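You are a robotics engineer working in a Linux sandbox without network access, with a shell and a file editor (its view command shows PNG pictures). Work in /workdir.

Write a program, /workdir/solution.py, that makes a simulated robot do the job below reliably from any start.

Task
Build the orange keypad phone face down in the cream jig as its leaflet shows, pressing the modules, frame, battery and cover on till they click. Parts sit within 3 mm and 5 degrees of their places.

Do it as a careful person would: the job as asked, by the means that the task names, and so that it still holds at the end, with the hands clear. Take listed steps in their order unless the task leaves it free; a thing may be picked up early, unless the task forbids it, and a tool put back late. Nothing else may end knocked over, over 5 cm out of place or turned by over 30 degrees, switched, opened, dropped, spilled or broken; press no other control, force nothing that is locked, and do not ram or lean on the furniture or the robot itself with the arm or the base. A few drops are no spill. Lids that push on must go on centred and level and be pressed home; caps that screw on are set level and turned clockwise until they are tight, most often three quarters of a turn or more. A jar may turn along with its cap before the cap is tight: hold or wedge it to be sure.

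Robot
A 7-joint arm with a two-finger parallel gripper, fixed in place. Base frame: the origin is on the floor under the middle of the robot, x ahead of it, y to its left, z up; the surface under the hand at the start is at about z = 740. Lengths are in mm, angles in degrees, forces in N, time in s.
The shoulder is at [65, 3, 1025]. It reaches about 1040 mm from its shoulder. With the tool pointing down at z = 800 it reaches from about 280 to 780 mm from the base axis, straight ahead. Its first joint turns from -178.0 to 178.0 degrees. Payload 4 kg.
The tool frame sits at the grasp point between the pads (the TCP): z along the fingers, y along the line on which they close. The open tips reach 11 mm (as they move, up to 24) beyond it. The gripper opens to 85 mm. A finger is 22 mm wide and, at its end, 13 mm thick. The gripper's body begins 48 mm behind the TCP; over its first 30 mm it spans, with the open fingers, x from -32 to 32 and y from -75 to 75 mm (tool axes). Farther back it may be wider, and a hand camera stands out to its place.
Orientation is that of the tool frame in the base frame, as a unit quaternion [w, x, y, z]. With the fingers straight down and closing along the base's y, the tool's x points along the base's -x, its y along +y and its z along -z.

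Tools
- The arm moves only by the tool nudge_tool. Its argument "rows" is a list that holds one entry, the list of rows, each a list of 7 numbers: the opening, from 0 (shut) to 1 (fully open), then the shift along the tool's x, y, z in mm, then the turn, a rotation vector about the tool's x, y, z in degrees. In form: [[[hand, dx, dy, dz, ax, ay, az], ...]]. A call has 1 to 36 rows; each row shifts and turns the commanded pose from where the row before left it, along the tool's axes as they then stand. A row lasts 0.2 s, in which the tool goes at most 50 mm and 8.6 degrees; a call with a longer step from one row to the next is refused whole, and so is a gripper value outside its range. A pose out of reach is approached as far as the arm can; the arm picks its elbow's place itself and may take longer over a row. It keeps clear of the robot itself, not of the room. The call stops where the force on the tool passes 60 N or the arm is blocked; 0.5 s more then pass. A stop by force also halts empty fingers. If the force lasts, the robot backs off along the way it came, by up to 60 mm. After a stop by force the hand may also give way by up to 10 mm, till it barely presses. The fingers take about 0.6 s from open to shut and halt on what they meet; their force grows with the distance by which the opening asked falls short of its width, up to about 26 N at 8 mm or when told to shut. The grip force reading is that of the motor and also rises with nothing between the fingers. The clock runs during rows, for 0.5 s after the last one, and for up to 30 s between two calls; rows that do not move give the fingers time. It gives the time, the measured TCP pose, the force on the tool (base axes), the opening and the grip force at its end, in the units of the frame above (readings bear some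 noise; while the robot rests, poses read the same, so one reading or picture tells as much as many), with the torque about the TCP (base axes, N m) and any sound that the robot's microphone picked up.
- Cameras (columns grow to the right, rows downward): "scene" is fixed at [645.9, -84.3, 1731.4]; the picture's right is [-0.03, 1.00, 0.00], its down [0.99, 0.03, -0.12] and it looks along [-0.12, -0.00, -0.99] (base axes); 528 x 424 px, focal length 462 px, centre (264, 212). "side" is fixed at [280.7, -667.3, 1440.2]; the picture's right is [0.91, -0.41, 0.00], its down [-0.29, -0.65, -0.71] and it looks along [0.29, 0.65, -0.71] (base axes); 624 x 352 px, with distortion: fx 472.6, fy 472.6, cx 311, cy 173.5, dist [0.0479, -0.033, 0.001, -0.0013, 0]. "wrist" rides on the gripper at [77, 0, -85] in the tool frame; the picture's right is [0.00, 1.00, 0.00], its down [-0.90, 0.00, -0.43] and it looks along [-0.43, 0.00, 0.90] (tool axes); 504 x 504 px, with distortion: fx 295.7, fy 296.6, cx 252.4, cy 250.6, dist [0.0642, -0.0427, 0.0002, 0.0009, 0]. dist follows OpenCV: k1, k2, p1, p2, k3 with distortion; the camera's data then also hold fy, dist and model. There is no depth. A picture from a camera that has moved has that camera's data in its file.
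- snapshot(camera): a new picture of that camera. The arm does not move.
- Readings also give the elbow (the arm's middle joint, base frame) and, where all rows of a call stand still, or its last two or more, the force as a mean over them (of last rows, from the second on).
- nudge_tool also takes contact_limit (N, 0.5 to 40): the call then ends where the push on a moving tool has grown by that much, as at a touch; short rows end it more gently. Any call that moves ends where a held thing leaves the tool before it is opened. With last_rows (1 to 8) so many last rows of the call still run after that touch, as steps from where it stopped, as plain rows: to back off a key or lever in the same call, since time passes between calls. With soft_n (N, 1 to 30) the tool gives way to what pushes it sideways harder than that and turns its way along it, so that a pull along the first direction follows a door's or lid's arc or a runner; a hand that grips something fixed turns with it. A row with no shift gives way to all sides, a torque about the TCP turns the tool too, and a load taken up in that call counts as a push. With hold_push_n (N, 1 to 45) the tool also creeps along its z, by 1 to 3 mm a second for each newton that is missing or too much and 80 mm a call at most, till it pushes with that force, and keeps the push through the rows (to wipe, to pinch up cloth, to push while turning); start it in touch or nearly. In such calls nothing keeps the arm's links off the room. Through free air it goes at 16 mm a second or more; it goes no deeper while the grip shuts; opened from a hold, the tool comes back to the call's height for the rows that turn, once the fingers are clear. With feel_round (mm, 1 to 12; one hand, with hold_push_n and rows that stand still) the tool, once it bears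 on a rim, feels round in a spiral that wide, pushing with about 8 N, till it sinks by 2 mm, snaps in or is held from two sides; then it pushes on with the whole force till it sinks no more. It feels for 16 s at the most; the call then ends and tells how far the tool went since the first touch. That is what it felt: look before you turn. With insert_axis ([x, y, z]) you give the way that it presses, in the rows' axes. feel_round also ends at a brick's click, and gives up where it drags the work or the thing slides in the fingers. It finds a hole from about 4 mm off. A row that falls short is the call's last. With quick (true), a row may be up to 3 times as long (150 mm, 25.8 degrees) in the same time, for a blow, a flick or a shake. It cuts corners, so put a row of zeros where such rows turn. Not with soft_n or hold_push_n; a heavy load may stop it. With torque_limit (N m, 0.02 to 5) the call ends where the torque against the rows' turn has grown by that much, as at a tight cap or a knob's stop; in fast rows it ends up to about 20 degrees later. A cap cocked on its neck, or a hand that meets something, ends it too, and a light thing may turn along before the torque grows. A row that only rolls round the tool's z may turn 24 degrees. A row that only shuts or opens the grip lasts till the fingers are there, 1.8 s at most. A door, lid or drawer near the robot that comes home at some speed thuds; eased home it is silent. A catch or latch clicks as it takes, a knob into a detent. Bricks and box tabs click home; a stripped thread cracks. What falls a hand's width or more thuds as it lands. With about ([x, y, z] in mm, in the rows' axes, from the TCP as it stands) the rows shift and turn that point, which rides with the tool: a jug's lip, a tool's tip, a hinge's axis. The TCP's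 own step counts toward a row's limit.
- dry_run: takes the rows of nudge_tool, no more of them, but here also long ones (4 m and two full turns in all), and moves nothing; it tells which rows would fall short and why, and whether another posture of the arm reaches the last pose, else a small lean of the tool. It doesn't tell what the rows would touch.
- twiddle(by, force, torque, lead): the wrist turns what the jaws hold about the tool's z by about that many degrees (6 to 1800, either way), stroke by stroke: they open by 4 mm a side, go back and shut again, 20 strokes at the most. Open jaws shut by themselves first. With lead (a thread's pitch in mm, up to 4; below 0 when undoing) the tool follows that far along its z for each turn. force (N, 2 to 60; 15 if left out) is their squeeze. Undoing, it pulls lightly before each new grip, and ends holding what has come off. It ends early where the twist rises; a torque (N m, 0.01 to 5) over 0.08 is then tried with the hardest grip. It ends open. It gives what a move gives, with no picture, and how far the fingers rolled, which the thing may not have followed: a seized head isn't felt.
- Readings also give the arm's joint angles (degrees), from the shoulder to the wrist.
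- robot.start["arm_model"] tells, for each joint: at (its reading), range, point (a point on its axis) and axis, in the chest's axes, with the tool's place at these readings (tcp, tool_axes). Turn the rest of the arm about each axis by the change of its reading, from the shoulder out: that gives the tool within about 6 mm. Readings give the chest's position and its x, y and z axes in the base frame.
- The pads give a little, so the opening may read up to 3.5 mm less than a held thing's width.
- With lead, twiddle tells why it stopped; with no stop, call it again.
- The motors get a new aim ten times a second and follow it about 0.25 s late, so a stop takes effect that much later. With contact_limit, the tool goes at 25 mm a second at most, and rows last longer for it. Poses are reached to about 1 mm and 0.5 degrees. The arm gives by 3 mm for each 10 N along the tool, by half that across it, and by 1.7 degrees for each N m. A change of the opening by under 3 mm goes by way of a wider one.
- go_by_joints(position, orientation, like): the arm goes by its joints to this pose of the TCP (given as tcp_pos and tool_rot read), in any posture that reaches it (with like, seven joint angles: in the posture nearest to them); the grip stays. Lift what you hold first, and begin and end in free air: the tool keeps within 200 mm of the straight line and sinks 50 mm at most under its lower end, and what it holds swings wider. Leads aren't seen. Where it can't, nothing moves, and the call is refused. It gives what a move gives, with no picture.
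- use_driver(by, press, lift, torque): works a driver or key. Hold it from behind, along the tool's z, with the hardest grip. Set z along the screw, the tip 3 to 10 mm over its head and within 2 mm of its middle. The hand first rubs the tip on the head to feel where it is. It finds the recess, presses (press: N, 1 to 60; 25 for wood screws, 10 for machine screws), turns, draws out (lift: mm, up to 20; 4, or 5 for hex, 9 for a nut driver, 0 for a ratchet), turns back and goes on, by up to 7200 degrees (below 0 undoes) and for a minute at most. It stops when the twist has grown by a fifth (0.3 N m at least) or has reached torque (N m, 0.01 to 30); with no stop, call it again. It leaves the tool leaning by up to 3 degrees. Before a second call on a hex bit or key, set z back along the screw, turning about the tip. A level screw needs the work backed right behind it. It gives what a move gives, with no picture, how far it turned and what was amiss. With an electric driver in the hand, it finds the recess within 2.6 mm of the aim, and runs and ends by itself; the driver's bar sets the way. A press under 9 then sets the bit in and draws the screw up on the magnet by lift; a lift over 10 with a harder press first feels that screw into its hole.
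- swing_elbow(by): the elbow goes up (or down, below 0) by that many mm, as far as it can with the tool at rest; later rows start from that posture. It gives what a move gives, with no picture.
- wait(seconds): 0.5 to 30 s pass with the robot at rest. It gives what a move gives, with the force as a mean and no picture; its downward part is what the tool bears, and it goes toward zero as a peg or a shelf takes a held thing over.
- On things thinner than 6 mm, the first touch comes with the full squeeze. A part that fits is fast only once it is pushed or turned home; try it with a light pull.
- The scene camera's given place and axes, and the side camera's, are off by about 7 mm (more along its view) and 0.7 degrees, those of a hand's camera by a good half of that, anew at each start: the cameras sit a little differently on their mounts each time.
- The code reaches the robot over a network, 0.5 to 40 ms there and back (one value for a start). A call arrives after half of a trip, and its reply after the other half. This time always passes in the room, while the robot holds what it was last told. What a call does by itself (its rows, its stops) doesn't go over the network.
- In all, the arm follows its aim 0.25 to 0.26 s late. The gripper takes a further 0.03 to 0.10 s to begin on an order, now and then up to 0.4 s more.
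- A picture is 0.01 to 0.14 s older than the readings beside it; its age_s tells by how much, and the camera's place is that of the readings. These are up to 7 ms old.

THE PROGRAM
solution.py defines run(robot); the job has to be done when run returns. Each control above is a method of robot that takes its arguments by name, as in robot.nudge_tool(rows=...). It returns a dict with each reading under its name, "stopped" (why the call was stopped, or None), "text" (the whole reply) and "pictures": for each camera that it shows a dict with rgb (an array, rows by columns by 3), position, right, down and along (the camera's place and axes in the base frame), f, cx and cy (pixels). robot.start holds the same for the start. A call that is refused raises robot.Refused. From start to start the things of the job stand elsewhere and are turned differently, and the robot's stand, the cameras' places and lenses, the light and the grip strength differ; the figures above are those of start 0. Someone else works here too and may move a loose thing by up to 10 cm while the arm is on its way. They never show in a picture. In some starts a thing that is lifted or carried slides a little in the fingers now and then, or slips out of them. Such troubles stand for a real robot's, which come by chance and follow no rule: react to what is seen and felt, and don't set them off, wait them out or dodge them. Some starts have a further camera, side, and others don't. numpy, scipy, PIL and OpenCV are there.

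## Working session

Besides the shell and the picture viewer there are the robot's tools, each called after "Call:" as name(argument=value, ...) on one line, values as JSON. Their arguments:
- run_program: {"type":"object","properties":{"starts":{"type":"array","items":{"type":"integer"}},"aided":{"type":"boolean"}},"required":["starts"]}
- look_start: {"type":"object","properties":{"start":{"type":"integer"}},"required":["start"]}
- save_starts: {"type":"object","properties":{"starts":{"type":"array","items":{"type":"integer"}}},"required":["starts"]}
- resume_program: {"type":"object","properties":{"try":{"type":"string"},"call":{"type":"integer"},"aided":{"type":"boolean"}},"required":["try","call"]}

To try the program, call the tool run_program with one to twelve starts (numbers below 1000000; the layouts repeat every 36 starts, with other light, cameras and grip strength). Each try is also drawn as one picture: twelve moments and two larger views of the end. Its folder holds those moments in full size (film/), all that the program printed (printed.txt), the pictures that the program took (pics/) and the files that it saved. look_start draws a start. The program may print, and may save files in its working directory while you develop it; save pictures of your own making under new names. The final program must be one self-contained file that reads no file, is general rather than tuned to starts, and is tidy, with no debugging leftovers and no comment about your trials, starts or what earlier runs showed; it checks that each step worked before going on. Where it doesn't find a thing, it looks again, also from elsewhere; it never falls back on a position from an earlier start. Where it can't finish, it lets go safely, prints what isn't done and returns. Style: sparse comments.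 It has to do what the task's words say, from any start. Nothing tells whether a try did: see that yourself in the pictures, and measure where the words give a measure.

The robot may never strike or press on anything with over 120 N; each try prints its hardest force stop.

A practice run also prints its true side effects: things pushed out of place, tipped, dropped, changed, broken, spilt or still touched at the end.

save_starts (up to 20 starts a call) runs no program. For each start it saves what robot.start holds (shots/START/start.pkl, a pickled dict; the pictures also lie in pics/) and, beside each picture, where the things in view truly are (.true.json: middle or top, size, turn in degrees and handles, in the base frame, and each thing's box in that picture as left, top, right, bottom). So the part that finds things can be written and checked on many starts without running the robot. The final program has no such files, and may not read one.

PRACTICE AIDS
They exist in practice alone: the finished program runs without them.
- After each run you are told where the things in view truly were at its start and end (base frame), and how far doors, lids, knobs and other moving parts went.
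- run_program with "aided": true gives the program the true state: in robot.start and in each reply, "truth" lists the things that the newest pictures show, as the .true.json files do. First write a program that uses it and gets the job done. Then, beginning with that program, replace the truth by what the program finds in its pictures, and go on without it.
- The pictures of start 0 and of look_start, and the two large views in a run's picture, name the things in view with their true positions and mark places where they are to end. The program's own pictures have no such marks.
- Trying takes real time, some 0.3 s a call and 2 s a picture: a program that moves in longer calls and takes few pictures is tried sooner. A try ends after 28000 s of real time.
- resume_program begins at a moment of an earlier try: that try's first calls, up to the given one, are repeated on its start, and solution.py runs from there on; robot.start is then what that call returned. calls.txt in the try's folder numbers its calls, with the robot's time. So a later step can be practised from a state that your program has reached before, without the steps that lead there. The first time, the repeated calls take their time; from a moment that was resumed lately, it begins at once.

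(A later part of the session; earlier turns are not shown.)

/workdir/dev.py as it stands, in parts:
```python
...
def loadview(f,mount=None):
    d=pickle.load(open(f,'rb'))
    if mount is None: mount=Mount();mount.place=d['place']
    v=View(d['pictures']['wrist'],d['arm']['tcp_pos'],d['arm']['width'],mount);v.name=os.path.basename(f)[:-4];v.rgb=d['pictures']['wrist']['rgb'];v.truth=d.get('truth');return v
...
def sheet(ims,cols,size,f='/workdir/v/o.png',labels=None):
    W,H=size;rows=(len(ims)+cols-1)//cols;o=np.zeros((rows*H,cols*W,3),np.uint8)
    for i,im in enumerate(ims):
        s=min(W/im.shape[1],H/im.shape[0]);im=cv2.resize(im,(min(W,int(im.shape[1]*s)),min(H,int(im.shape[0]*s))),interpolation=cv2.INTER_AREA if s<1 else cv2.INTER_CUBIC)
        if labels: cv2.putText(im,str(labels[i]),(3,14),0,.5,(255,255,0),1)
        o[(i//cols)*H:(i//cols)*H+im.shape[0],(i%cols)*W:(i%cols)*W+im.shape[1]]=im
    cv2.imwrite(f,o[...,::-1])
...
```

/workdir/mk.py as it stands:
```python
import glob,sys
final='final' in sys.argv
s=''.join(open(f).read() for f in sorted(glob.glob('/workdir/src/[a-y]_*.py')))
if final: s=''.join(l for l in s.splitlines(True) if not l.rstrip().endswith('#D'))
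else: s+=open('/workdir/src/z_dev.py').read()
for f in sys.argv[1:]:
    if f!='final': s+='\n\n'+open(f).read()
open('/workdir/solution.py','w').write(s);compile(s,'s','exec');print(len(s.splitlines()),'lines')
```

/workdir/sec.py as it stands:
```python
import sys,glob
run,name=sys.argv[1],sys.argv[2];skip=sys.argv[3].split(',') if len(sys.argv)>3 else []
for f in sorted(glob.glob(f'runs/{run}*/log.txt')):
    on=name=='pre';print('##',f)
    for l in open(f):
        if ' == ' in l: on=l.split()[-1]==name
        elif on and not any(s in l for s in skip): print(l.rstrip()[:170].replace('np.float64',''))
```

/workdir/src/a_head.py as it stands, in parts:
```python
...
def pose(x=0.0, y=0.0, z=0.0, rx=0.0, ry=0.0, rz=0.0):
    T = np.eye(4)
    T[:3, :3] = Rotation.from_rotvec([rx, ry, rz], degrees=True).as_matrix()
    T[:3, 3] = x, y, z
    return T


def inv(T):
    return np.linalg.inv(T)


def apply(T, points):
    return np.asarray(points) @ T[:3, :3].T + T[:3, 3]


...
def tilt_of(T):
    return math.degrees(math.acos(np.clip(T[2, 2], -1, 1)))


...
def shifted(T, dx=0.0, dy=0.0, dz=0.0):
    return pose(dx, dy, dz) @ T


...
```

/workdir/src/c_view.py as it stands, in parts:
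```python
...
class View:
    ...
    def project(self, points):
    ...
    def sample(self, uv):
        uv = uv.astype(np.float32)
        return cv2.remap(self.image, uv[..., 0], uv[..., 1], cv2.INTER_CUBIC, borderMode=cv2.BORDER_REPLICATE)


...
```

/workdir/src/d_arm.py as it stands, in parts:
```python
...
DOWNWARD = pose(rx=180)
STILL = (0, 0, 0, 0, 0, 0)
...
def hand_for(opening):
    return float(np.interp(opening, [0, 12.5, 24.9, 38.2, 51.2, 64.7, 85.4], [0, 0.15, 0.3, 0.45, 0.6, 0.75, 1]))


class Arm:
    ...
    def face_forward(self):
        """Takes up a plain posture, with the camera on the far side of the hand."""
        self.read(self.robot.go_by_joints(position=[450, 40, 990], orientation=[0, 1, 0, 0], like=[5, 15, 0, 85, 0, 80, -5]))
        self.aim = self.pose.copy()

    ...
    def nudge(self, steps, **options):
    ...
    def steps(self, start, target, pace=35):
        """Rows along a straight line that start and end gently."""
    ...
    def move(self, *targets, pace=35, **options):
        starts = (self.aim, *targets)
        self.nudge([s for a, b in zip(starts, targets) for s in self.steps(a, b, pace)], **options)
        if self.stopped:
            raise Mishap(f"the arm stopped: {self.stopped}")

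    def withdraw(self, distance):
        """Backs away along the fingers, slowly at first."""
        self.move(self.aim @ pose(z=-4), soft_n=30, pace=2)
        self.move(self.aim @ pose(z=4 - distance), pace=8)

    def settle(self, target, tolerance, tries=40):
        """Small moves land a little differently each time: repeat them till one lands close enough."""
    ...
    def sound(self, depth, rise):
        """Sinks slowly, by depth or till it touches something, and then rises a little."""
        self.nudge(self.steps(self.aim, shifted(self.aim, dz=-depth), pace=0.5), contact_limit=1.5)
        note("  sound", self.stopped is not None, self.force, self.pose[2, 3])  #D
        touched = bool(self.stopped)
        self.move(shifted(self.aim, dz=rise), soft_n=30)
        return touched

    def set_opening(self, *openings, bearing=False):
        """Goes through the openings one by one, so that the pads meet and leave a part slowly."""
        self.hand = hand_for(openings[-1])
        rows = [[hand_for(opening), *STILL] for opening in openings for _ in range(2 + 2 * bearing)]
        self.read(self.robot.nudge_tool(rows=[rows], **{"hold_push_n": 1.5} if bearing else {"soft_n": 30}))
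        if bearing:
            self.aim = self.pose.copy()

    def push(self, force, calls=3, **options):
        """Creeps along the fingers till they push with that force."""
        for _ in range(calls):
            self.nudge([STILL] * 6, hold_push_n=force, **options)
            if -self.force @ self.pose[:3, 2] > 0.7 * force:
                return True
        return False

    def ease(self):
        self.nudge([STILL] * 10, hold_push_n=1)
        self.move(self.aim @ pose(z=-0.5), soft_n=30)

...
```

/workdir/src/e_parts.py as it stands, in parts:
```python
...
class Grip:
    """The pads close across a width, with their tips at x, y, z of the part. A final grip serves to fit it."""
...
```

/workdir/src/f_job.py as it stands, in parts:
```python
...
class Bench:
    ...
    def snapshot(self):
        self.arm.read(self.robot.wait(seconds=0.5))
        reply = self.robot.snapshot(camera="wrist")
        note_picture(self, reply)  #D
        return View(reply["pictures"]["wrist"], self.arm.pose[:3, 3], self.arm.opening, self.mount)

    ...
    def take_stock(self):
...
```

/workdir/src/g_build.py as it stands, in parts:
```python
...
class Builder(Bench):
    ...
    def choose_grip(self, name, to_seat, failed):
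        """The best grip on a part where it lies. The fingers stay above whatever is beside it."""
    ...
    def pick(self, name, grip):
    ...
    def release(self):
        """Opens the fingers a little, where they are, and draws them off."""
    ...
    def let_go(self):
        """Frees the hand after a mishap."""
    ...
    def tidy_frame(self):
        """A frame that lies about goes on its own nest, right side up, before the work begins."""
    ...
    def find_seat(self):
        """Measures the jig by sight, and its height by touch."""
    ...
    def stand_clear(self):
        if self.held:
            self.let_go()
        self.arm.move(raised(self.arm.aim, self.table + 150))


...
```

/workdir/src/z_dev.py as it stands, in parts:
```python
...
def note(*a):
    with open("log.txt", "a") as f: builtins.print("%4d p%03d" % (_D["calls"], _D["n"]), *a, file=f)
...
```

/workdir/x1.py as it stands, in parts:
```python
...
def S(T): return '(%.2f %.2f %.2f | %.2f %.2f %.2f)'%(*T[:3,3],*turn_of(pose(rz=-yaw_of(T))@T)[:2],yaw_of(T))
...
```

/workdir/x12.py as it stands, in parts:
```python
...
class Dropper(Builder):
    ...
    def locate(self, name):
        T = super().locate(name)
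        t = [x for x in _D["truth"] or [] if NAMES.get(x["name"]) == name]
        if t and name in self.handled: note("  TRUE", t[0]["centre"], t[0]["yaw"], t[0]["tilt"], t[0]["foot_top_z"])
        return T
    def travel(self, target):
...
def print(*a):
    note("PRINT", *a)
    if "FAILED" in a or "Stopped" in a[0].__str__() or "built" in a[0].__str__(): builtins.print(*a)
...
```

```bash
cd /workdir && cat > x13.py <<'E'
def run(robot):
    b = Builder(robot); arm = b.arm
    def truth(tag, name="main board"):
        r = robot.snapshot(camera="wrist")
        t = [t for t in r["truth"] if t["name"] == name]
        note(tag, t and (t[0]["centre"], t[0]["yaw"], t[0]["tilt"], t[0]["foot_top_z"]), "open", arm.opening, arm.reply["grasp_force"])
    arm.face_forward(); b.take_stock(); b.tidy_frame(); b.find_seat()
    J = b.where["jig"]; spot = J[:3, 3] + (150, 0, 0)
    for opening in (50, 28):
        for roll in (0, 5, 10, 20, 35, -10):
            g = Grip(0, 0, 0, 0, opening, 0, roll)
            tool = pose(*spot[:2], b.table, rz=-90) @ g.tool
            arm.hand = hand_for(opening)
            b.travel(shifted(tool, dz=4 + (opening / 2 + 13) * math.sin(math.radians(abs(roll)))))
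            arm.nudge(arm.steps(arm.aim, shifted(arm.aim, dz=-14), pace=0.5), contact_limit=1.5)
            arm.nudge([STILL] * 5)
            r = tilt_of(arm.pose @ DOWNWARD)
            note("== roll", opening, roll, round(r, 2), arm.opening, "tips", round(arm.tips - b.table, 2), "t", round((arm.tips - b.table + 0.25) / max(math.sin(math.radians(r)), 1e-3) - arm.opening / 2, 1), arm.force)
            arm.move(shifted(arm.aim, dz=10))
    for _ in range(3):
        try:
            b.locate("board"); b.pick("board", b.choose_grip("board", True, []))
            over = pose(*spot[:2], b.table + 1.5, rz=-90) @ inv(b.hold)
            b.travel(shifted(over, dz=10)); arm.push(2, calls=4); arm.ease(); b.release(); break
        except Mishap as e:
            note(e); b.let_go()
    for force in (1.5, 5):
      for y, z, w in ((0, 0, 50.6), (-38, 0, 50.6), (-54, 0, 50.6), (26.6, 1.2, 28.4), (-6.9, 1.2, 27.8), (-30.4, 1.2, 33.8)):
        T = b.locate("board"); note("== grip", force, y, w)
        tool = T @ Grip(0, 0, y, z, w, 0).tool
        arm.hand = hand_for(w + 6.5)
        b.travel(shifted(tool, dz=6)); arm.settle(shifted(tool, dz=5), (0.7, 0.7, 1))
        arm.sound(8, 0.3)
        arm.push(force, calls=1)
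        note("  tilt", S(arm.pose @ DOWNWARD), round(arm.tips - b.table - z, 2), arm.reply["torque"])
        for o in (3.3, 0.1, -3.1):
            arm.hand = hand_for(w + o)
            arm.nudge([STILL] * 4, hold_push_n=force)
            note("  o", o, round(arm.opening - w, 1), arm.reply["grasp_force"], round(arm.tips - b.table - z, 2), arm.force)
        arm.move(shifted(arm.aim, dz=10), pace=1.5)
        try: arm.move(shifted(arm.aim, 0, 25, 0), shifted(arm.aim, 0, 0, 0), pace=20)
        except Mishap as e: note(e)
        truth("  shaken")
        try: arm.move(shifted(arm.aim, dz=-8), pace=1.5)
        except Mishap as e: note(e)
        arm.set_opening(w - 9); note("  full", round(arm.opening - w, 1))
        arm.set_opening(w, w + 8); arm.withdraw(15)
    b.stand_clear()
E
python mk.py x13.py
```

```text
1574 lines
```

Call:
run_program(starts=[6,35], aided=true)

```text
start 6: the program crashed; ended at 759 s after 394 calls; force stops 0; side effects: none; picture: runs/034_start6/film.png
truly, at the start (base frame, mm): front housing middle [497.0, 233.0, 757.0], turned -90.0 degrees; rubber keypad middle [413.0, -155.0, 755.0], turned -88.0 degrees; display module middle [412.0, -235.0, 754.0], turned -95.0 degrees; earpiece middle [548.0, -142.0, 754.0], turned -86.0 degrees; main board middle [498.0, 143.0, 754.0], turned -92.0 degrees; round loudspeaker middle [488.0, -156.0, 755.0], turned -91.0 degrees; camera block middle [578.0, -197.0, 756.0], turned -85.0 degrees; torch lamp middle [577.0, -249.0, 756.0], turned -91.0 degrees; buzzer motor middle [598.0, -142.0, 755.0], turned -96.0 degrees; middle frame middle [421.0, 13.0, 754.0], turned 55.0 degrees; block battery middle [497.0, -236.0, 757.0], turned -87.0 degrees; battery cover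 middle [658.0, 144.0, 754.0], turned -90.0 degrees; module board middle [508.0, -196.0, 746.0], turned -91.0 degrees
truly, at the end (base frame, mm): front housing middle [497.0, 233.0, 757.0], turned -90.0 degrees; rubber keypad middle [413.0, -155.0, 755.0], turned -88.0 degrees; display module middle [412.0, -235.0, 754.0], turned -95.0 degrees; earpiece middle [548.0, -142.0, 754.0], turned -86.0 degrees; main board middle [664.0, -20.0, 742.0], turned -89.0 degrees; round loudspeaker middle [488.0, -156.0, 755.0], turned -91.0 degrees; camera block middle [578.0, -197.0, 756.0], turned -85.0 degrees; torch lamp middle [577.0, -249.0, 756.0], turned -91.0 degrees; buzzer motor middle [598.0, -142.0, 755.0], turned -96.0 degrees; middle frame middle [659.0, 235.0, 755.0], turned -90.0 degrees; block battery middle [497.0, -236.0, 757.0], turned -87.0 degrees; battery cover middle [657.0, 144.0, 754.0], turned -90.0 degrees; keypad phone leaflet middle [868.0, 3.0, 873.0], turned -84.0 degrees; shell board middle [577.0, 189.0, 746.0], turned -90.0 degrees; module board middle [508.0, -196.0, 746.0], turned -91.0 degrees; power bank sleeve middle [635.0, 345.0, 781.0], turned -87.0 degrees
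Traceback (most recent call last):
  File "solution.py", line 1566, in run
    arm.move(shifted(arm.aim, dz=10), pace=1.5)
    ~~~~~~~~^^^^^^^^^^^^^^^^^^^^^^^^^^^^^^^^^^^
  File "solution.py", line 669, in move
    raise Mishap(f"the arm stopped: {self.stopped}")
<run_path>.Mishap: the arm stopped: stopped in row 6: the held thing left the tool; the commanded pose is now the measured one

start 35: the program ran to its end; ended at 841 s after 442 calls; force stops 0; side effects: none; picture: runs/034_start35/film.png
truly, at the start (base frame, mm): front housing middle [541.0, 234.0, 757.0], turned -89.0 degrees; rubber keypad middle [485.0, -161.0, 755.0], turned -92.0 degrees; display module middle [479.0, -240.0, 754.0], turned -99.0 degrees; earpiece middle [621.0, -157.0, 754.0], turned -90.0 degrees; main board middle [542.0, 144.0, 754.0], turned -91.0 degrees; round loudspeaker middle [560.0, -167.0, 755.0], turned -95.0 degrees; camera block middle [646.0, -214.0, 756.0], turned -89.0 degrees; torch lamp middle [642.0, -266.0, 756.0], turned -95.0 degrees; buzzer motor middle [671.0, -161.0, 755.0], turned -100.0 degrees; middle frame middle [633.0, -45.0, 754.0], turned 177.0 degrees; block battery middle [563.0, -247.0, 757.0], turned -91.0 degrees; battery cover middle [702.0, 146.0, 754.0], turned -89.0 degrees; module board middle [577.0, -208.0, 746.0], turned -95.0 degrees; shell board middle [621.0, 190.0, 746.0], turned -89.0 degrees
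truly, at the end (base frame, mm): front housing middle [541.0, 234.0, 757.0], turned -89.0 degrees; rubber keypad middle [485.0, -161.0, 755.0], turned -92.0 degrees; display module middle [479.0, -240.0, 754.0], turned -99.0 degrees; earpiece middle [621.0, -157.0, 754.0], turned -90.0 degrees; main board middle [719.0, -17.0, 742.0], turned -89.0 degrees; round loudspeaker middle [560.0, -167.0, 755.0], turned -95.0 degrees; camera block middle [646.0, -214.0, 756.0], turned -89.0 degrees; torch lamp middle [642.0, -266.0, 756.0], turned -95.0 degrees; buzzer motor middle [671.0, -161.0, 755.0], turned -100.0 degrees; middle frame middle [699.0, 237.0, 756.0], turned -89.0 degrees; block battery middle [563.0, -247.0, 757.0], turned -91.0 degrees; battery cover middle [702.0, 146.0, 754.0], turned -89.0 degrees; keypad phone leaflet middle [936.0, 46.0, 873.0], turned -102.0 degrees; shell board middle [621.0, 190.0, 746.0], turned -89.0 degrees; module board middle [577.0, -208.0, 746.0], turned -95.0 degrees; power bank sleeve middle [685.0, 345.0, 781.0], turned -87.0 degrees
```

```bash
cd /workdir && for s in 6 35; do sed -n '/== roll/,$p' runs/034_start$s/log.txt | grep  "==\|tilt\| o -3\|shaken\|full" | cut -c10-140; done
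```

```text
 == roll 50 0 0.36 49.9 tips 0.14 t 36.6 [-0.12 -0.34  0.04]
 == roll 50 5 4.82 49.9 tips 2.71 t 10.3 [0.04 0.   0.19]
 == roll 50 10 10.1 49.9 tips 5.96 t 10.5 [-0.07  0.01  0.15]
 == roll 50 20 19.92 49.9 tips 11.49 t 9.5 [0.5  0.05 0.72]
 == roll 50 35 35.28 49.9 tips 19.79 t 9.7 [0.26 0.29 0.46]
 == roll 50 -10 9.98 49.9 tips 5.96 t 10.8 [-0.05 -0.08  0.09]
 == roll 28 0 0.11 28.6 tips 0.1 t 162.9 [0.03 0.25 0.25]
 == roll 28 5 4.82 28.6 tips 1.89 t 11.1 [ 0.41 -0.08  0.4 ]
 == roll 28 10 9.99 28.6 tips 3.96 t 10.0 [ 0.04 -0.39  0.03]
 == roll 28 20 19.81 28.6 tips 7.79 t 9.4 [-0.21  0.15  0.38]
 == roll 28 35 35.28 28.6 tips 13.52 t 9.5 [-0.02  0.14  0.07]
 == roll 28 -10 10.21 28.6 tips 4.18 t 10.7 [0.04 0.28 0.1 ]
 == grip 1.5 0 50.6
   tilt (666.30 -14.50 759.80 | 0.0 0.1 0.11) 0.0 [-0.03, 0.0, 0.0]
   o -3.1 -0.9 12.6 0.11 [0.11 0.   1.44]
   shaken ([665.0, -15.0, 752.0], -90.0, 0, [750.0, 753.0]) open 49.7 12.9
   full -9.1
 == grip 1.5 -38 50.6
   tilt (627.90 -20.10 759.70 | -0.0 -0.1 0.46) -0.12 [0.02, 0.03, 0.05]
   o -3.1 -1.4 7.9 0.24 [-0.27  0.03  1.69]
   shaken ([666.0, -20.0, 752.0], -90.0, 0, [750.0, 753.0]) open 49.2 7.8
   full -9.0
 == grip 1.5 -54 50.6
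   tilt (613.50 -13.20 767.80 | 0.0 -0.1 -1.26) 8.06 [-0.06, 0.03, -0.04]
   o -3.1 -3.6 0.1 5.82 [ 2.28 -0.47  0.64]
   shaken ([667.0, -15.0, 742.0], -91.0, 0, [740.0, 743.0]) open 47.0 0.0
   full -8.2
 == grip 1.5 26.6 28.4
   tilt (693.20 -15.20 764.10 | 0.1 0.1 -1.03) -0.0 [0.0, 0.01, 0.01]
   o -3.1 -0.4 8.8 0.15 [0.15 0.01 1.41]
   shaken ([666.0, -15.0, 750.0], -90.0, 0, [749.0, 752.0]) open 28.0 8.6
   full -0.4
 == grip 1.5 -6.9 27.8
   tilt (659.90 -14.90 764.30 | -0.0 -0.1 0.23) 0.06 [-0.01, 0.0, 0.03]
   o -3.1 -2.5 0.2 0.73 [-0.46 -0.09  1.95]
   shaken ([666.0, -16.0, 742.0], -90.0, 0, [740.0, 743.0]) open 25.3 0.0
   full -8.8
 == grip 1.5 -30.4 33.8
   tilt (635.50 -15.50 763.20 | -0.2 -0.1 0.46) -0.28 [0.05, 0.0, -0.02]
   o -3.1 -3.1 0.0 0.88 [ 0.29 -0.67  2.24]
   shaken ([665.0, -15.0, 742.0], -90.0, 0, [740.0, 743.0]) open 30.7 0.1
   full -8.3
 == grip 5 0 50.6
   tilt (665.10 -16.10 759.60 | -0.0 -0.0 0.23) -0.05 [0.05, 0.02, 0.01]
   o -3.1 -0.5 11.1 0.17 [0.3  0.53 5.27]
   shaken ([664.0, -16.0, 749.0], -90.0, 0, [747.0, 751.0]) open 50.1 10.4
   full -1.5
 == grip 5 -38 50.6
   tilt (627.80 -15.80 759.50 | 0.0 0.1 0.11) -0.17 [-0.04, 0.02, 0.02]
   o -3.1 -1.1 7.6 0.18 [0.2  0.16 4.44]
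   shaken ([664.0, -16.0, 748.0], -90.0, 0, [746.0, 750.0]) open 49.5 7.5
   full -8.4
 == grip 5 -54 50.6
   tilt (611.70 -18.70 767.40 | -0.0 -0.0 0.92) 7.7 [0.02, 0.06, 0.0]
   o -3.1 0.4 0.1 7.9 [0.13 1.   5.42]
   shaken ([665.0, -19.0, 742.0], -89.0, 0, [740.0, 743.0]) open 47.0 0.0
   full -8.7
 == grip 5 26.6 28.4
   tilt (692.70 -18.40 764.00 | -0.0 -0.0 0.80) -0.14 [-0.01, 0.01, -0.01]
   o -3.1 -0.5 6.2 0.25 [-0.35  0.64  5.3 ]
 == roll 50 0 0.11 49.6 tips -0.3 t -52.1 [ 0.02  0.06 -0.22]
 == roll 50 5 5.05 49.6 tips 2.78 t 9.6 [-0.13 -0.03  0.04]
 == roll 50 10 9.88 49.6 tips 5.71 t 9.9 [-0.04  0.19  0.24]
 == roll 50 20 20.15 49.6 tips 11.38 t 9.0 [-0.31  0.03  0.7 ]
 == roll 50 35 35.17 49.6 tips 19.53 t 9.5 [ 0.07 -0.16  0.2 ]
 == roll 50 -10 9.4 49.6 tips 5.08 t 7.8 [-0.05  0.07  0.25]
 == roll 28 0 0.57 28.8 tips 0.22 t 32.9 [0.02 0.13 0.19]
 == roll 28 5 5.05 28.8 tips 1.71 t 7.9 [-0.07 -0.01  0.15]
 == roll 28 10 10.1 28.8 tips 4.29 t 11.5 [-0.4   0.15  0.15]
 == roll 28 20 20.04 28.8 tips 7.94 t 9.5 [0.07 0.14 0.09]
 == roll 28 35 35.28 28.8 tips 13.63 t 9.6 [-0.26  0.05  0.19]
 == roll 28 -10 10.1 28.8 tips 3.99 t 9.8 [-0.23  0.01  0.26]
 == grip 1.5 0 50.6
   tilt (713.90 -15.30 759.70 | -0.0 -0.3 0.69) -0.28 [-0.01, -0.01, 0.0]
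   o -3.1 -1.0 7.4 -0.3 [-0.23  0.22  1.79]
   shaken ([715.0, -16.0, 751.0], -90.0, 0, [749.0, 753.0]) open 49.6 7.7
   full -1.4
 == grip 1.5 -38 50.6
   tilt (674.90 -15.70 759.40 | -0.0 -0.1 0.69) -0.45 [0.06, 0.03, 0.06]
   o -3.1 -1.2 4.6 -0.03 [-0.18  0.03  1.76]
   shaken ([713.0, -15.0, 752.0], -90.0, 0, [750.0, 753.0]) open 49.4 4.3
   full -9.1
 == grip 1.5 -54 50.6
   tilt (660.80 -12.20 767.70 | 0.0 -0.2 -1.26) 7.72 [-0.02, 0.02, -0.02]
   o -3.1 -3.4 0.2 7.74 [0.07 0.3  1.77]
   shaken ([715.0, -14.0, 742.0], -91.0, 0, [740.0, 743.0]) open 47.2 0.1
   full -8.6
 == grip 1.5 26.6 28.4
   tilt (742.10 -13.60 764.10 | -0.0 -0.0 -1.15) -0.21 [-0.02, 0.01, 0.01]
   o -3.1 -0.4 5.2 -0.25 [-0.02 -0.21  1.25]
   shaken ([715.0, -13.0, 751.0], -91.0, 0, [750.0, 753.0]) open 28.0 4.8
   full -0.4
 == grip 1.5 -6.9 27.8
   tilt (708.50 -14.00 764.30 | -0.0 0.1 -0.69) -0.08 [0.04, -0.02, -0.02]
   o -3.1 -2.3 0.8 0.34 [-0.23  1.04  2.42]
   shaken ([715.0, -14.0, 742.0], -91.0, 0, [740.0, 743.0]) open 25.1 0.0
   full -9.0
 == grip 1.5 -30.4 33.8
   tilt (685.10 -14.30 763.30 | 0.2 0.0 -0.80) -0.36 [-0.05, -0.02, -0.03]
   o -3.1 -3.1 0.8 0.48 [-0.42 -0.05  2.1 ]
   shaken ([715.0, -14.0, 742.0], -91.0, 0, [740.0, 743.0]) open 30.7 0.1
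   full -8.4
 == grip 5 0 50.6
   tilt (714.80 -14.20 759.40 | 0.0 -0.1 -0.69) -0.37 [0.14, 0.08, 0.03]
   o -3.1 -0.5 6.1 -0.03 [0.14 1.47 5.17]
   shaken ([715.0, -13.0, 748.0], -91.0, 0, [746.0, 749.0]) open 50.1 6.1
   full -1.0
 == grip 5 -38 50.6
   tilt (676.90 -13.40 759.60 | -0.0 -0.0 -1.03) -0.27 [0.04, 0.06, 0.02]
   o -3.1 -0.8 6.0 -0.08 [-0.21  0.4   5.24]
   shaken ([714.0, -14.0, 748.0], -90.0, 0, [746.0, 750.0]) open 49.8 5.4
   full -8.7
 == grip 5 -54 50.6
   tilt (660.60 -14.80 767.50 | 0.0 -0.2 -0.23) 7.5 [0.03, 0.11, 0.0]
   o -3.1 -3.6 0.2 7.82 [0.6  0.48 5.27]
   shaken ([715.0, -15.0, 742.0], -91.0, 0, [740.0, 743.0]) open 47.0 0.1
   full -8.5
 == grip 5 26.6 28.4
   tilt (742.40 -14.20 764.10 | -0.2 -0.2 -0.23) -0.2 [0.02, 0.06, -0.01]
   o -3.1 -0.4 3.0 -0.05 [-2.13 -0.22  5.39]
   shaken ([716.0, -15.0, 748.0], -90.0, 0, [746.0, 750.0]) open 28.0 3.1
   full -0.4
 == grip 5 -6.9 27.8
   tilt (709.70 -14.50 764.30 | 0.0 0.2 0.23) -0.11 [0.0, 0.08, 0.0]
   o -3.1 -1.7 0.9 0.19 [ 0.19 -0.27  4.91]
   shaken ([715.0, -15.0, 742.0], -90.0, 0, [740.0, 743.0]) open 25.2 0.0
   full -8.3
 == grip 5 -30.4 33.8
   tilt (686.10 -13.60 763.40 | 0.1 -0.3 0.34) -0.32 [-0.02, 0.05, 0.01]
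   o -3.1 -3.3 2.2 0.47 [-0.62  0.02  5.33]
   shaken ([718.0, -14.0, 742.0], -89.0, 0, [740.0, 743.0]) open 30.4 0.1
   full -8.8
```

```bash
cd /workdir && for s in 7 35 6; do python sec.py 033_start$s cover stereo,cand,measured,before,located,sound,'!',missed,hover,push,weigh | cut -c6-120 | head -48; done; python - <<'E'
from dev import *
v=loadview('runs/033_start33/016.pkl');ims=[]
for n in (16,17):
  v=loadview('runs/033_start33/%03d.pkl'%n)
  J=pose(564.95,35.29,740,rz=-90.07)
  for z in (8,12):
    x,y=np.meshgrid(np.arange(-50,50,.25),np.arange(90,-90,-.25));P=apply(J,np.dstack([x,y,np.full(x.shape,z)]))
    im=np.clip(v.sample(v.project(P)),0,255).astype(np.uint8).copy()
    for k in range(-80,81,20): cv2.line(im,(0,360-4*k),(12,360-4*k),(255,0,0),1)
    cv2.rectangle(im,(200-112,360-256),(200+112,360+256),(255,0,0),1)
    ims.append(im)
sheet(ims,4,(400,720))
E
```

```text
ns/033_start7/log.txt
p113   grip (0, 0.0, 0.0, 0.8, 56.0, 0.0, 0.0) True cost 0.3 bite 2.8
p114   shut 55.2 [ 0.1  -0.03  0.95] [-0.5   0.51 -0.34]
p114   DROP cover 9 0.0
p116   TRUE [726.0, 67.0, 745.0] -87.0 6 [740.0, 751.0]
p116   grip (0, 0.0, 0.0, 0.8, 56.0, 0.0, 0.0) False cost 27.4 bite 0.0
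p116   shove [90.82  5.71  0.  ] (646.41 62.38 769.90 | -0.0 0.0 3.60) 12.8 38.0
p118   TRUE [817.0, 68.0, 745.0] -87.0 5 [740.0, 750.0]
p118   grip (0, 0.0, 20.0, 0.8, 56.0, 12.0, 0.0) False cost 9.8 bite 3.2
p119   shut 47.3 [-0.11  0.15  0.  ] [ 1.16 -0.27 -5.92]
p121   TRUE [817.0, 68.0, 745.0] -87.0 5 [740.0, 750.0]
p121   grip (0, 0.0, 20.0, 0.8, 56.0, 12.0, 0.0) False cost 14.3 bite 2.8
p121   shove [6.99 0.42 0.  ] (737.82 63.03 769.90 | -0.0 0.0 3.48) 7.9 5.9
p123   TRUE [824.0, 68.0, 745.0] -86.0 5 [740.0, 750.0]
p123   grip (0, 0.0, 20.0, 0.8, 56.0, 12.0, 0.0) False cost 21.9 bite 3.2
p124   shut 47.1 [0.03 0.02 0.  ] [ 1.5  -0.86 -5.89]
p126   TRUE [824.0, 68.0, 745.0] -86.0 5 [740.0, 750.0]
p126   grip (0, 0.0, 20.0, 0.8, 56.0, 12.0, 0.0) False cost 24.8 bite 3.2
p127   shut 47.2 [ 0.1   0.03 -0.01] [ 0.35 -0.82 -6.28]
p129   TRUE [824.0, 68.0, 745.0] -86.0 5 [740.0, 750.0]
p129   grip (0, 0.0, -54.0, 0.8, 56.0, 0.0, 0.0) False cost 30.0 bite 0.0
p130   shut 47.3 [-0.03 -0.07  0.03] [-0.44 -0.27  0.61]
p132   TRUE [824.0, 68.0, 745.0] -86.0 5 [740.0, 750.0]
p132   grip (0, 0.0, 20.0, 0.8, 56.0, 12.0, 0.0) False cost 29.9 bite 3.0
p133   shut 47.1 [-0.07  0.14  0.22] [ 1.23 -0.78 -6.21]
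p135   TRUE [824.0, 68.0, 745.0] -86.0 5 [740.0, 750.0]
p135   grip (0, 0.0, -38.0, 0.8, 56.0, 4.0, 0.0) False cost 30.8 bite 0.0
p136   shut 47.4 [ 0.01 -0.09 -0.06] [ 0.45 -0.26  0.63]
p138   TRUE [824.0, 68.0, 745.0] -86.0 5 [740.0, 750.0]
p138   grip (0, 0.0, -20.0, 0.8, 56.0, 8.0, 0.0) False cost 31.8 bite 0.0
p139   shut 47.7 [ 0.32 -0.05  0.41] [-0.95  0.52  1.17]
p141   TRUE [824.0, 68.0, 745.0] -86.0 5 [740.0, 750.0]
p141   grip (0, 0.0, 20.0, 0.8, 56.0, 12.0, 0.0) False cost 33.8 bite 3.0
p142   shut 47.1 [ 0.2  -0.37 -0.15] [ 0.73 -0.43 -6.3 ]
p144   TRUE [824.0, 68.0, 745.0] -86.0 5 [740.0, 750.0]
p144   grip (0, 0.0, -54.0, 0.8, 56.0, 0.0, 0.0) False cost 34.0 bite 0.0
p145   shut 46.8 [-0.03 -0.15  0.06] [-1.01 -0.27 -0.34]
p147   TRUE [824.0, 68.0, 745.0] -86.0 5 [740.0, 750.0]
p147   grip (0, 0.0, 0.0, 0.8, 56.0, 12.0, 0.0) False cost 34.6 bite 0.0
p148   shut 47.2 [-0.07  0.02 -0.32] [ 0.1  -0.21  0.42]
p150   TRUE [824.0, 68.0, 745.0] -86.0 5 [740.0, 750.0]
p150   grip (0, 0.0, -38.0, 0.8, 56.0, 4.0, 0.0) False cost 34.9 bite 0.0
p150   shove [6.99 0.45 0.  ] (744.49 62.71 769.90 | -0.0 0.0 3.72) 9.6 7.6
p152   TRUE [831.0, 68.0, 745.0] -87.0 5 [740.0, 750.0]
p152   grip (0, 0.0, -20.0, 0.8, 56.0, 8.0, 0.0) False cost 35.8 bite 0.0
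p153   shut 47.3 [0.02 0.2  0.09] [-0.82 -0.5   0.33]
p155   TRUE [831.0, 68.0, 745.0] -87.0 5 [740.0, 750.0]
p155   grip (0, 0.0, -54.0, 0.8, 56.0, 8.0, 0.0) False cost 37.4 bite 0.0
ns/033_start35/log.txt
p127   grip (0, 0.0, 0.0, 0.8, 56.0, 0.0, 0.0) True cost 0.1 bite 3.0
p128   shut 56.2 [-0.27  0.15  0.23] [-0.12  0.33  0.01]
p128   DROP cover 11 0.0
p130   TRUE [620.0, 49.0, 747.0] -88.0 10 [740.0, 755.0]
p130   grip (0, 0.0, 38.0, 0.8, 56.0, -8.0, 5.0) False cost 12.3 bite 2.0
p131   shut 56.1 [-0.02  0.4   0.39] [-0.16  0.23  0.91]
p133   TRUE [623.0, 66.0, 742.0] -89.0 0 [740.0, 744.0]
p133   grip (0, 0.0, 0.0, 0.8, 56.0, 0.0, 0.0) False cost 27.0 bite 0.0
p133   shove [-125.99   -1.52    0.  ] (703.53 67.10 764.90 | -0.0 -0.0 0.69) 5.1 32.0
p135   TRUE [497.0, 65.0, 742.0] -89.0 0 [740.0, 744.0]
p135   grip (0, 0.0, -54.0, 0.8, 56.0, 0.0, 0.0) False cost 14.8 bite 2.2
p136   shut 56.1 [-0.24  0.02  0.15] [0.49 0.29 0.17]
p136   down (0.42 -0.31 -3.21 | -0.2 0.2 -0.27) 56.1
p138   TRUE [540.0, 233.0, 751.0] -89.0 0 [749.0, 753.0]
p138   grip (0, 0.0, 0.0, 0.8, 56.0, 0.0, 0.0) True cost 0.8 bite 2.8
p139   shut 56.3 [ 0.13 -0.15  0.17] [-0.21 -0.18 -0.12]
p139   DROP cover 9 0.0
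p141   TRUE [546.0, 164.0, 751.0] -90.0 8 [745.0, 757.0]
p141   grip (0, 0.0, -54.0, 0.8, 56.0, 4.0, 5.0) False cost 16.9 bite 1.2
p142   shut 55.9 [-0.12 -0.21  1.67] [1.07 0.8  0.9 ]
p142   down (-0.35 0.64 -1.58 | 0.4 0.1 -0.21) 55.9
p144   TRUE [541.0, 234.0, 751.0] -89.0 0 [749.0, 753.0]
p144   grip (0, 0.0, 0.0, 0.8, 56.0, 0.0, 0.0) True cost 1.3 bite 2.8
p145   shut 56.0 [-0.12 -0.06 -0.06] [-0.67 -0.25 -0.26]
p145   DROP cover 6 0.0
p147   TRUE [542.0, 230.0, 751.0] -89.0 0 [749.0, 753.0]
p147   grip (0, 0.0, 0.0, 0.8, 56.0, 0.0, 0.0) True cost 0.3 bite 2.8
p148   shut 56.0 [0.06 0.11 0.05] [-0.53 -0.17 -0.17]
p148   DROP cover 8 0.0
p150   TRUE [547.0, 171.0, 751.0] -90.0 7 [745.0, 756.0]
p150   grip (0, 0.0, 54.0, 0.8, 56.0, 4.0, 5.0) False cost 15.3 bite 1.4
p151   shut 55.5 [-0.01  0.08  1.39] [ 0.5   0.51 -1.36]
p151   down (-0.06 -0.04 -1.87 | 0.0 -0.3 -0.00) 55.5
p153   TRUE [540.0, 234.0, 751.0] -89.0 0 [749.0, 753.0]
p153   grip (0, 0.0, 0.0, 0.8, 56.0, 0.0, 0.0) True cost 1.0 bite 2.8
p154   shut 56.0 [0.08 0.   0.29] [-0.07  0.6  -0.19]
p155   hold (-0.43 -0.19 0.00 | -0.0 -0.0 0.06) 0.94 56.0
p155   hold free (0.00 -0.04 -0.12 | 0.0 -0.0 0.01) 0.92
p156   inspect (-0.34 0.17 0.00 | 0.0 0.0 -0.17) 0.93 0.73
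p156   base cover (-0.35 0.17 0.00 | 0.0 0.0 -0.17) 0.93
p156 PRINT built
ns/033_start6/log.txt
p132   grip (0, 0.0, 0.0, 0.8, 56.0, 0.0, 0.0) True cost 0.1 bite 3.0
p133   shut 55.9 [-0.29  0.    0.14] [ 0.49  0.08 -0.24]
p133   DROP cover 10 0.4
p135   TRUE [590.0, 70.0, 742.0] -91.0 0 [740.0, 744.0]
p135   grip (0, 0.0, 0.0, 0.8, 56.0, 0.0, 0.0) False cost 27.8 bite 0.0
p135   shove [-133.      0.92    0.  ] (670.21 69.25 764.90 | -0.0 -0.0 -0.40) 7.3 32.0
p137   TRUE [457.0, 70.0, 742.0] -91.0 0 [740.0, 744.0]
p137   grip (0, 0.0, -54.0, 0.8, 56.0, 0.0, 0.0) False cost 11.1 bite 2.2
p138   shut 55.9 [ 0.07 -0.02 -0.05] [ 0.72 -0.34  1.07]
p138   down (-0.73 0.51 -3.00 | 0.0 0.1 0.15) 55.9
p140   TRUE [498.0, 234.0, 751.0] -89.0 0 [749.0, 753.0]
p140   grip (0, 0.0, 0.0, 0.8, 56.0, 0.0, 0.0) True cost 0.4 bite 3.0
p141   shut 56.1 [ 0.09 -0.05  0.2 ] [ 0.01 -0.13  0.2 ]
p141   DROP cover 12 0.0
p143   TRUE [507.0, 84.0, 745.0] -89.0 7 [740.0, 751.0]
p143   grip (0, 0.0, 54.0, 0.8, 56.0, 0.0, 0.0) False cost 7.6 bite 2.6
p144   shut 45.6 [-0.39  0.2   5.3 ] [ 2.11 -2.82 -4.14]
p146   TRUE [507.0, 82.0, 745.0] -90.0 6 [740.0, 751.0]
p146   grip (0, 0.0, 54.0, 0.8, 56.0, 0.0, 0.0) False cost 11.6 bite 2.6
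p147   shut 55.7 [ 0.18 -0.07 -0.05] [-0.68 -0.69  0.44]
p147   down (-0.72 -1.24 -2.49 | -0.2 -0.5 0.26) 55.7
p149   TRUE [497.0, 235.0, 751.0] -89.0 0 [749.0, 753.0]
p149   grip (0, 0.0, 0.0, 0.8, 56.0, 0.0, 0.0) True cost 0.6 bite 3.0
p150   shut 56.2 [-0.14 -0.1   0.08] [-0.25 -0.46  0.07]
p150   DROP cover 12 0.0
p152   TRUE [506.0, 83.0, 746.0] -84.0 6 [740.0, 751.0]
p152   grip (0, 0.0, -38.0, 0.8, 56.0, 0.0, 0.0) True cost 2.2 bite 2.8
p153   shut 55.9 [0.18 0.23 0.29] [-0.01 -0.16 -1.42]
p153   DROP cover 8 0.1
p155   TRUE [505.0, 67.0, 742.0] -87.0 0 [740.0, 744.0]
p155   grip (0, 0.0, 0.0, 0.8, 56.0, 0.0, 0.0) False cost 27.8 bite 0.0
p155   shove [-48.9   -3.14   0.  ] (584.45 72.23 764.90 | -0.0 -0.0 3.68) 2.1 34.5
p157   TRUE [455.0, 63.0, 742.0] -86.0 0 [740.0, 744.0]
p157   grip (0, 0.0, -54.0, 0.8, 56.0, 0.0, 0.0) False cost 12.7 bite 2.2
p158   shut 56.1 [-0.41  1.26  0.34] [-1.06  0.08  0.37]
p160   TRUE [492.0, 211.0, 751.0] -89.0 8 [745.0, 757.0]
p160   grip (0, 0.0, 0.0, 0.8, 56.0, 0.0, 0.0) True cost 0.3 bite 2.8
p161   shut 47.4 [-0.01  0.1   0.19] [ 0.18 -0.33 -0.33]
p163   TRUE [493.0, 206.0, 751.0] -89.0 7 [745.0, 756.0]
p163   grip (0, 0.0, -54.0, 0.8, 56.0, 0.0, 0.0) False cost 10.0 bite 2.0
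p164   shut 56.1 [ 0.09 -0.15  0.14] [0.57 0.08 1.04]
p164   down (1.22 0.15 -2.88 | -0.3 0.0 -0.08) 56.1
p166   TRUE [498.0, 232.0, 751.0] -89.0 0 [749.0, 753.0]
p166   grip (0, 0.0, 0.0, 0.8, 56.0, 0.0, 0.0) True cost 0.1 bite 3.0
p167   shut 55.7 [0.03 0.17 0.25] [-0.18 -0.22 -0.4 ]
p168   hold (0.19 -0.22 0.00 | 0.0 0.0 0.14) 0.81 55.7
p168   hold free (0.13 -0.16 -0.59 | 0.3 -0.0 0.07) 0.88
```

View /workdir/v/o.png

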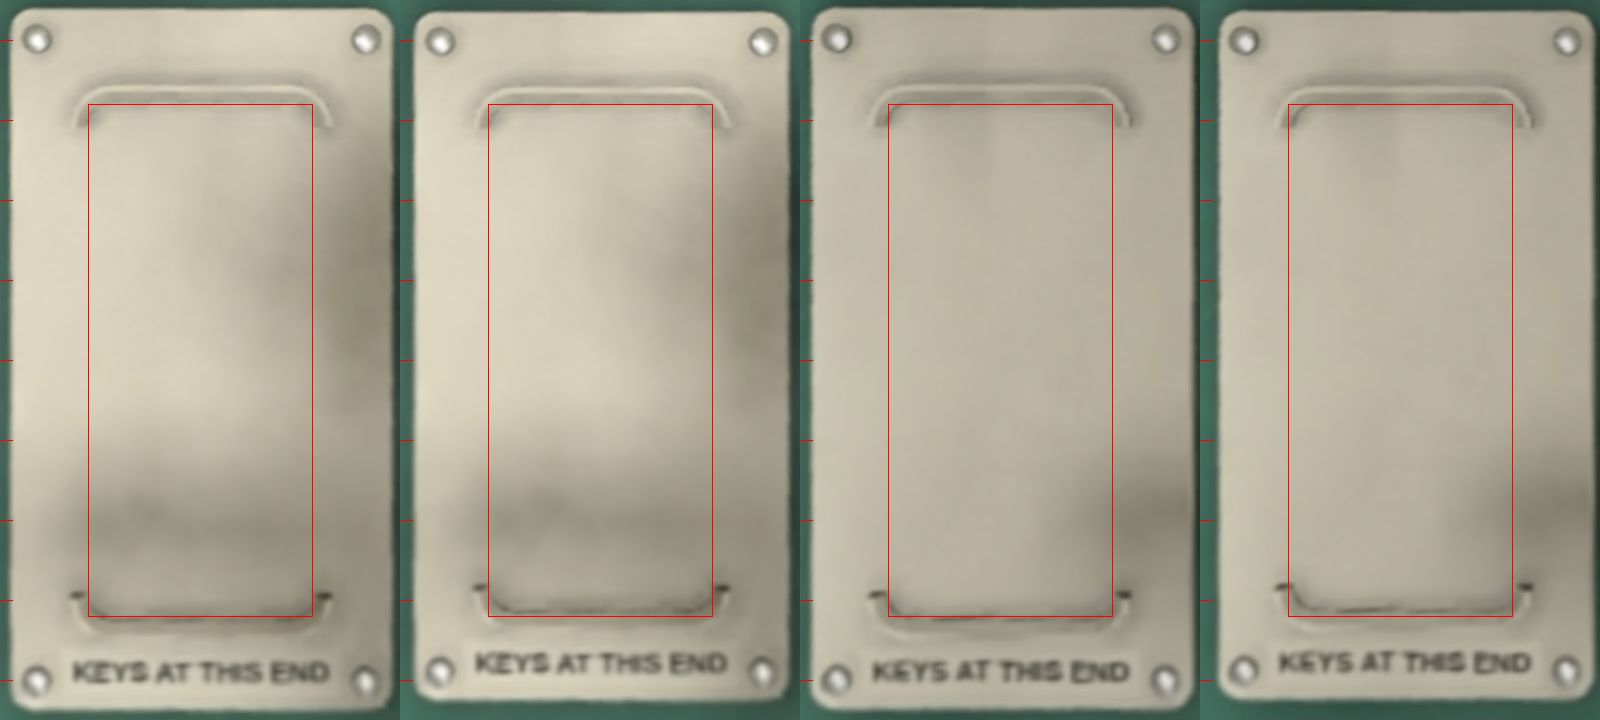

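```bash
cd /workdir && grep -n "p119" runs/033_start7/log.txt | cut -c1-330; grep -h "out of reach" runs/0[23]*/log.txt | wc -l;  grep -h "out of reach" runs/0[23]*/log.txt | sed 's/.*(row [0-9]*: //' | cut -c1-150 | tail -30; python - <<'E'
import pickle,glob,numpy as np
for f in sorted(glob.glob('shots/*/start.pkl'))[:36:4]:
    s=pickle.load(open(f,'rb'));print(f,s['chest position'],s['arm_model'].keys() if 0 else '',s['tcp_pos'])
print(s['arm_model'])
E
```

```text
372: 849 p119   before (0.24 -0.10 0.00 | -0.0 -0.0 0.07) 0.93
373: 853 p119     ! ["stopped in row 9: the force on the tool changed by as much as was asked; the commanded pose now lies on the row's line, as far along as the tool got"] stopped in row 9: the force on the tool changed by as much as was asked; the commanded pose now lies on the row's line, as far along as the tool got [833.8  
374: 853 p119   sound True [-0.3  0.3  0.2] 768.3
375: 856 p119     ! ["stopped in row 5: the force on the tool changed by as much as was asked; the commanded pose now lies on the row's line, as far along as the tool got"] stopped in row 5: the force on the tool changed by as much as was asked; the commanded pose now lies on the row's line, as far along as the tool got [833.6  
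376: 856 p119   sound True [ 0.  -0.3  0.8] 770.5
377: 858 p119   shut 47.3 [-0.11  0.15  0.  ] [ 1.16 -0.27 -5.92]
378: 861 p119 PRINT the grip on the cover missed
24
joint 4 at its end (1 is at the shoulder); short by 3.0 mm and 1.0 degrees)'] None [736.3 268.2 805.2] 18.7
joint 4 at its end (1 is at the shoulder); short by 3.0 mm and 1.0 degrees)'] None [738.5 264.6 783.1] 18.7
joint 6 at its end (1 is at the shoulder); short by 2.0 mm and 3.0 degrees)'] None [627.2  54.1 836.4] 28.7
joint 6 at its end (1 is at the shoulder); short by 6.0 mm and 0.0 degrees)'] None [633.1  63.4 827. ] 30.2
joint 6 at its end (1 is at the shoulder); short by 6.0 mm and 8.0 degrees)'] None [629.   53.4 837.1] 28.8
joint 6 at its end (1 is at the shoulder); short by 4.0 mm and 0.0 degrees)'] None [632.7  57.9 817.8] 85.2
joint 4 at its end (1 is at the shoulder); short by 4.0 mm and 4.0 degrees)'] None [759.7 207.7 817. ] 66.6
  74 p019 PRINT the frame is out of reach this way
joint 4 at its end (1 is at the shoulder); short by 4.0 mm and 4.0 degrees)'] None [788.3 -53.  804.4] 18.3
  58 p017 PRINT buzzer 90 1.5 FAIL the buzzer is out of reach this way
joint 4 at its end (1 is at the shoulder); short by 11.0 mm and 0.0 degrees)'] None [ 775.5 -139.9  830.1] 23.6
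joint 4 at its end (1 is at the shoulder); short by 10.0 mm and 3.0 degrees)'] None [772.7 136.7 830.7] 17.9
joint 4 at its end (1 is at the shoulder); short by 4.0 mm and 1.0 degrees)'] None [772.5 142.2 829.2] 17.9
  38 p012 PRINT the frame is out of reach this way
  47 p014 PRINT the frame is out of reach this way
  56 p016 PRINT the frame is out of reach this way
 210 p038 PRINT the display is out of reach this way
 219 p040 PRINT the display is out of reach this way
 414 p060 PRINT the display is out of reach this way
joint 4 at its end (1 is at the shoulder); short by 10.0 mm and 3.0 degrees)'] None [773.6 137.8 829.2] 17.9
joint 4 at its end (1 is at the shoulder); short by 4.0 mm and 1.0 degrees)'] None [773.  143.8 827.4] 17.9
  39 p012 PRINT the frame is out of reach this way
joint 4 at its end (1 is at the shoulder); short by 14.0 mm and 0.0 degrees)'] None [780.5  48.  861.9] 0.0
joint 4 at its end (1 is at the shoulder); short by 14.0 mm and 8.0 degrees)'] None [781.1  41.6 862.3] 0.1
shots/0/start.pkl [0.1, -0.1, 1024.8]  [471.1, -55.0, 1071.0]
shots/12/start.pkl [0.1, -0.1, 1024.7]  [443.5, -313.7, 1053.0]
shots/16/start.pkl [-0.1, 0.1, 1024.7]  [501.9, 208.8, 989.7]
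shots/2/start.pkl [-0.1, -0.1, 1024.8]  [516.1, -199.1, 986.6]
shots/23/start.pkl [0.1, 0.0, 1024.8]  [358.5, 309.1, 1081.6]
shots/27/start.pkl [0.1, -0.0, 1024.9]  [506.2, -197.9, 1028.6]
shots/30/start.pkl [0.0, -0.1, 1024.7]  [450.3, -92.1, 1068.2]
shots/34/start.pkl [0.1, -0.0, 1024.9]  [436.7, -144.0, 1067.7]
shots/6/start.pkl [0.2, 0.1, 1024.6]  [418.5, -308.2, 1034.4]
{'at': [-28.54, 23.46, 18.9, 79.75, -7.57, 78.03, -132.44], 'range': [[-175.0, 175.0], [-126.0, 126.0], [-175.0, 175.0], [2.0, 145.0], [-175.0, 175.0], [-117.0, 117.0], [-175.0, 175.0]], 'point': [[60.0, 0.0, -128.4], [57.4, -4.7, 0.0], [128.0, -50.3, 193.0], [206.1, -86.0, 385.1], [348.2, -232.0, 341.1], [418.3, -308.4, 319.1], [418.4, -308.3, 151.6]], 'axis': [[0.0, 0.0, 1.0], [0.4778, 0.8785, 0.0], [-0.3498, 0.1903, -0.9173], [0.713, 0.6892, -0.129], [-0.6602, 0.7219, 0.2076], [0.738, 0.6749, 0.0], [0.0001, -0.0001, 1.0]], 'slides': [False, False, False, False, False, False, False], 'tcp': [418.4, -308.3, 9.6], 'tool_axes': [[-1.0, 0.0, 0.0001], [0.0, 1.0, 0.0001], [-0.0001, 0.0001, -1.0]]}
```

```bash
cd /workdir && grep  "p11[68] \|tray" runs/033_start7/log.txt | cut -c1-200; python - <<'E'
from dev import *
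F=['033_start7/116','033_start7/117','033_start7/118','033_start7/119']
sheet([loadview(f'runs/{f}.pkl').rgb for f in F],4,(480,480),labels=F)
E
```

```text
  31 p010 tray [('(681.15 -200.15 740.00 | 0.0 0.0 -90.32)', 0.85), ('(681.15 -200.15 740.00 | 0.0 0.0 -90.32)', 0.85), ('(681.15 -200.15 740.00 | 0.0 0.0 -90.32)', 0.85)] ['(680.77 -200.06 740.00 | 0
  31 p010 tray [('(687.05 156.36 740.00 | 0.0 0.0 -85.39)', 0.75), ('(687.05 156.36 740.00 | 0.0 0.0 -85.39)', 0.75), ('(687.05 156.36 740.00 | 0.0 0.0 -85.39)', 0.75)] ['(686.63 155.65 740.00 | 0.0 0
 832 p116   stereo (726.25 67.69 744.46 | 0.2 4.4 -86.40) 0.92 (726.25 67.54 745.20 | 0.0 0.0 -86.53) 0.83
 832 p116   measured cover 0 (726.25 67.69 744.46 | 0.2 4.4 -86.40) 0.92 0.71 0 False
 832 p116   located cover False (726.25 67.69 744.46 | 0.2 4.4 -86.40)
 832 p116   TRUE [726.0, 67.0, 745.0] -87.0 6 [740.0, 751.0]
 832 p116   grip (0, 0.0, 0.0, 0.8, 56.0, 0.0, 0.0) False cost 27.4 bite 0.0
 832 p116   shove [90.82  5.71  0.  ] (646.41 62.38 769.90 | -0.0 0.0 3.60) 12.8 38.0
 835 p116   sound False [-0.4 -0.4  0.3] 769.5
 846 p118   stereo (817.57 68.23 743.83 | -0.6 3.4 -86.57) 0.91 (817.68 67.98 745.20 | 0.0 0.0 -86.70) 0.72
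 846 p118   measured cover 0 (817.57 68.23 743.83 | -0.6 3.4 -86.57) 0.91 0.7 0 False
 846 p118   located cover False (817.57 68.23 743.83 | -0.6 3.4 -86.57)
 846 p118   TRUE [817.0, 68.0, 745.0] -87.0 5 [740.0, 750.0]
 846 p118   grip (0, 0.0, 20.0, 0.8, 56.0, 12.0, 0.0) False cost 9.8 bite 3.2
```

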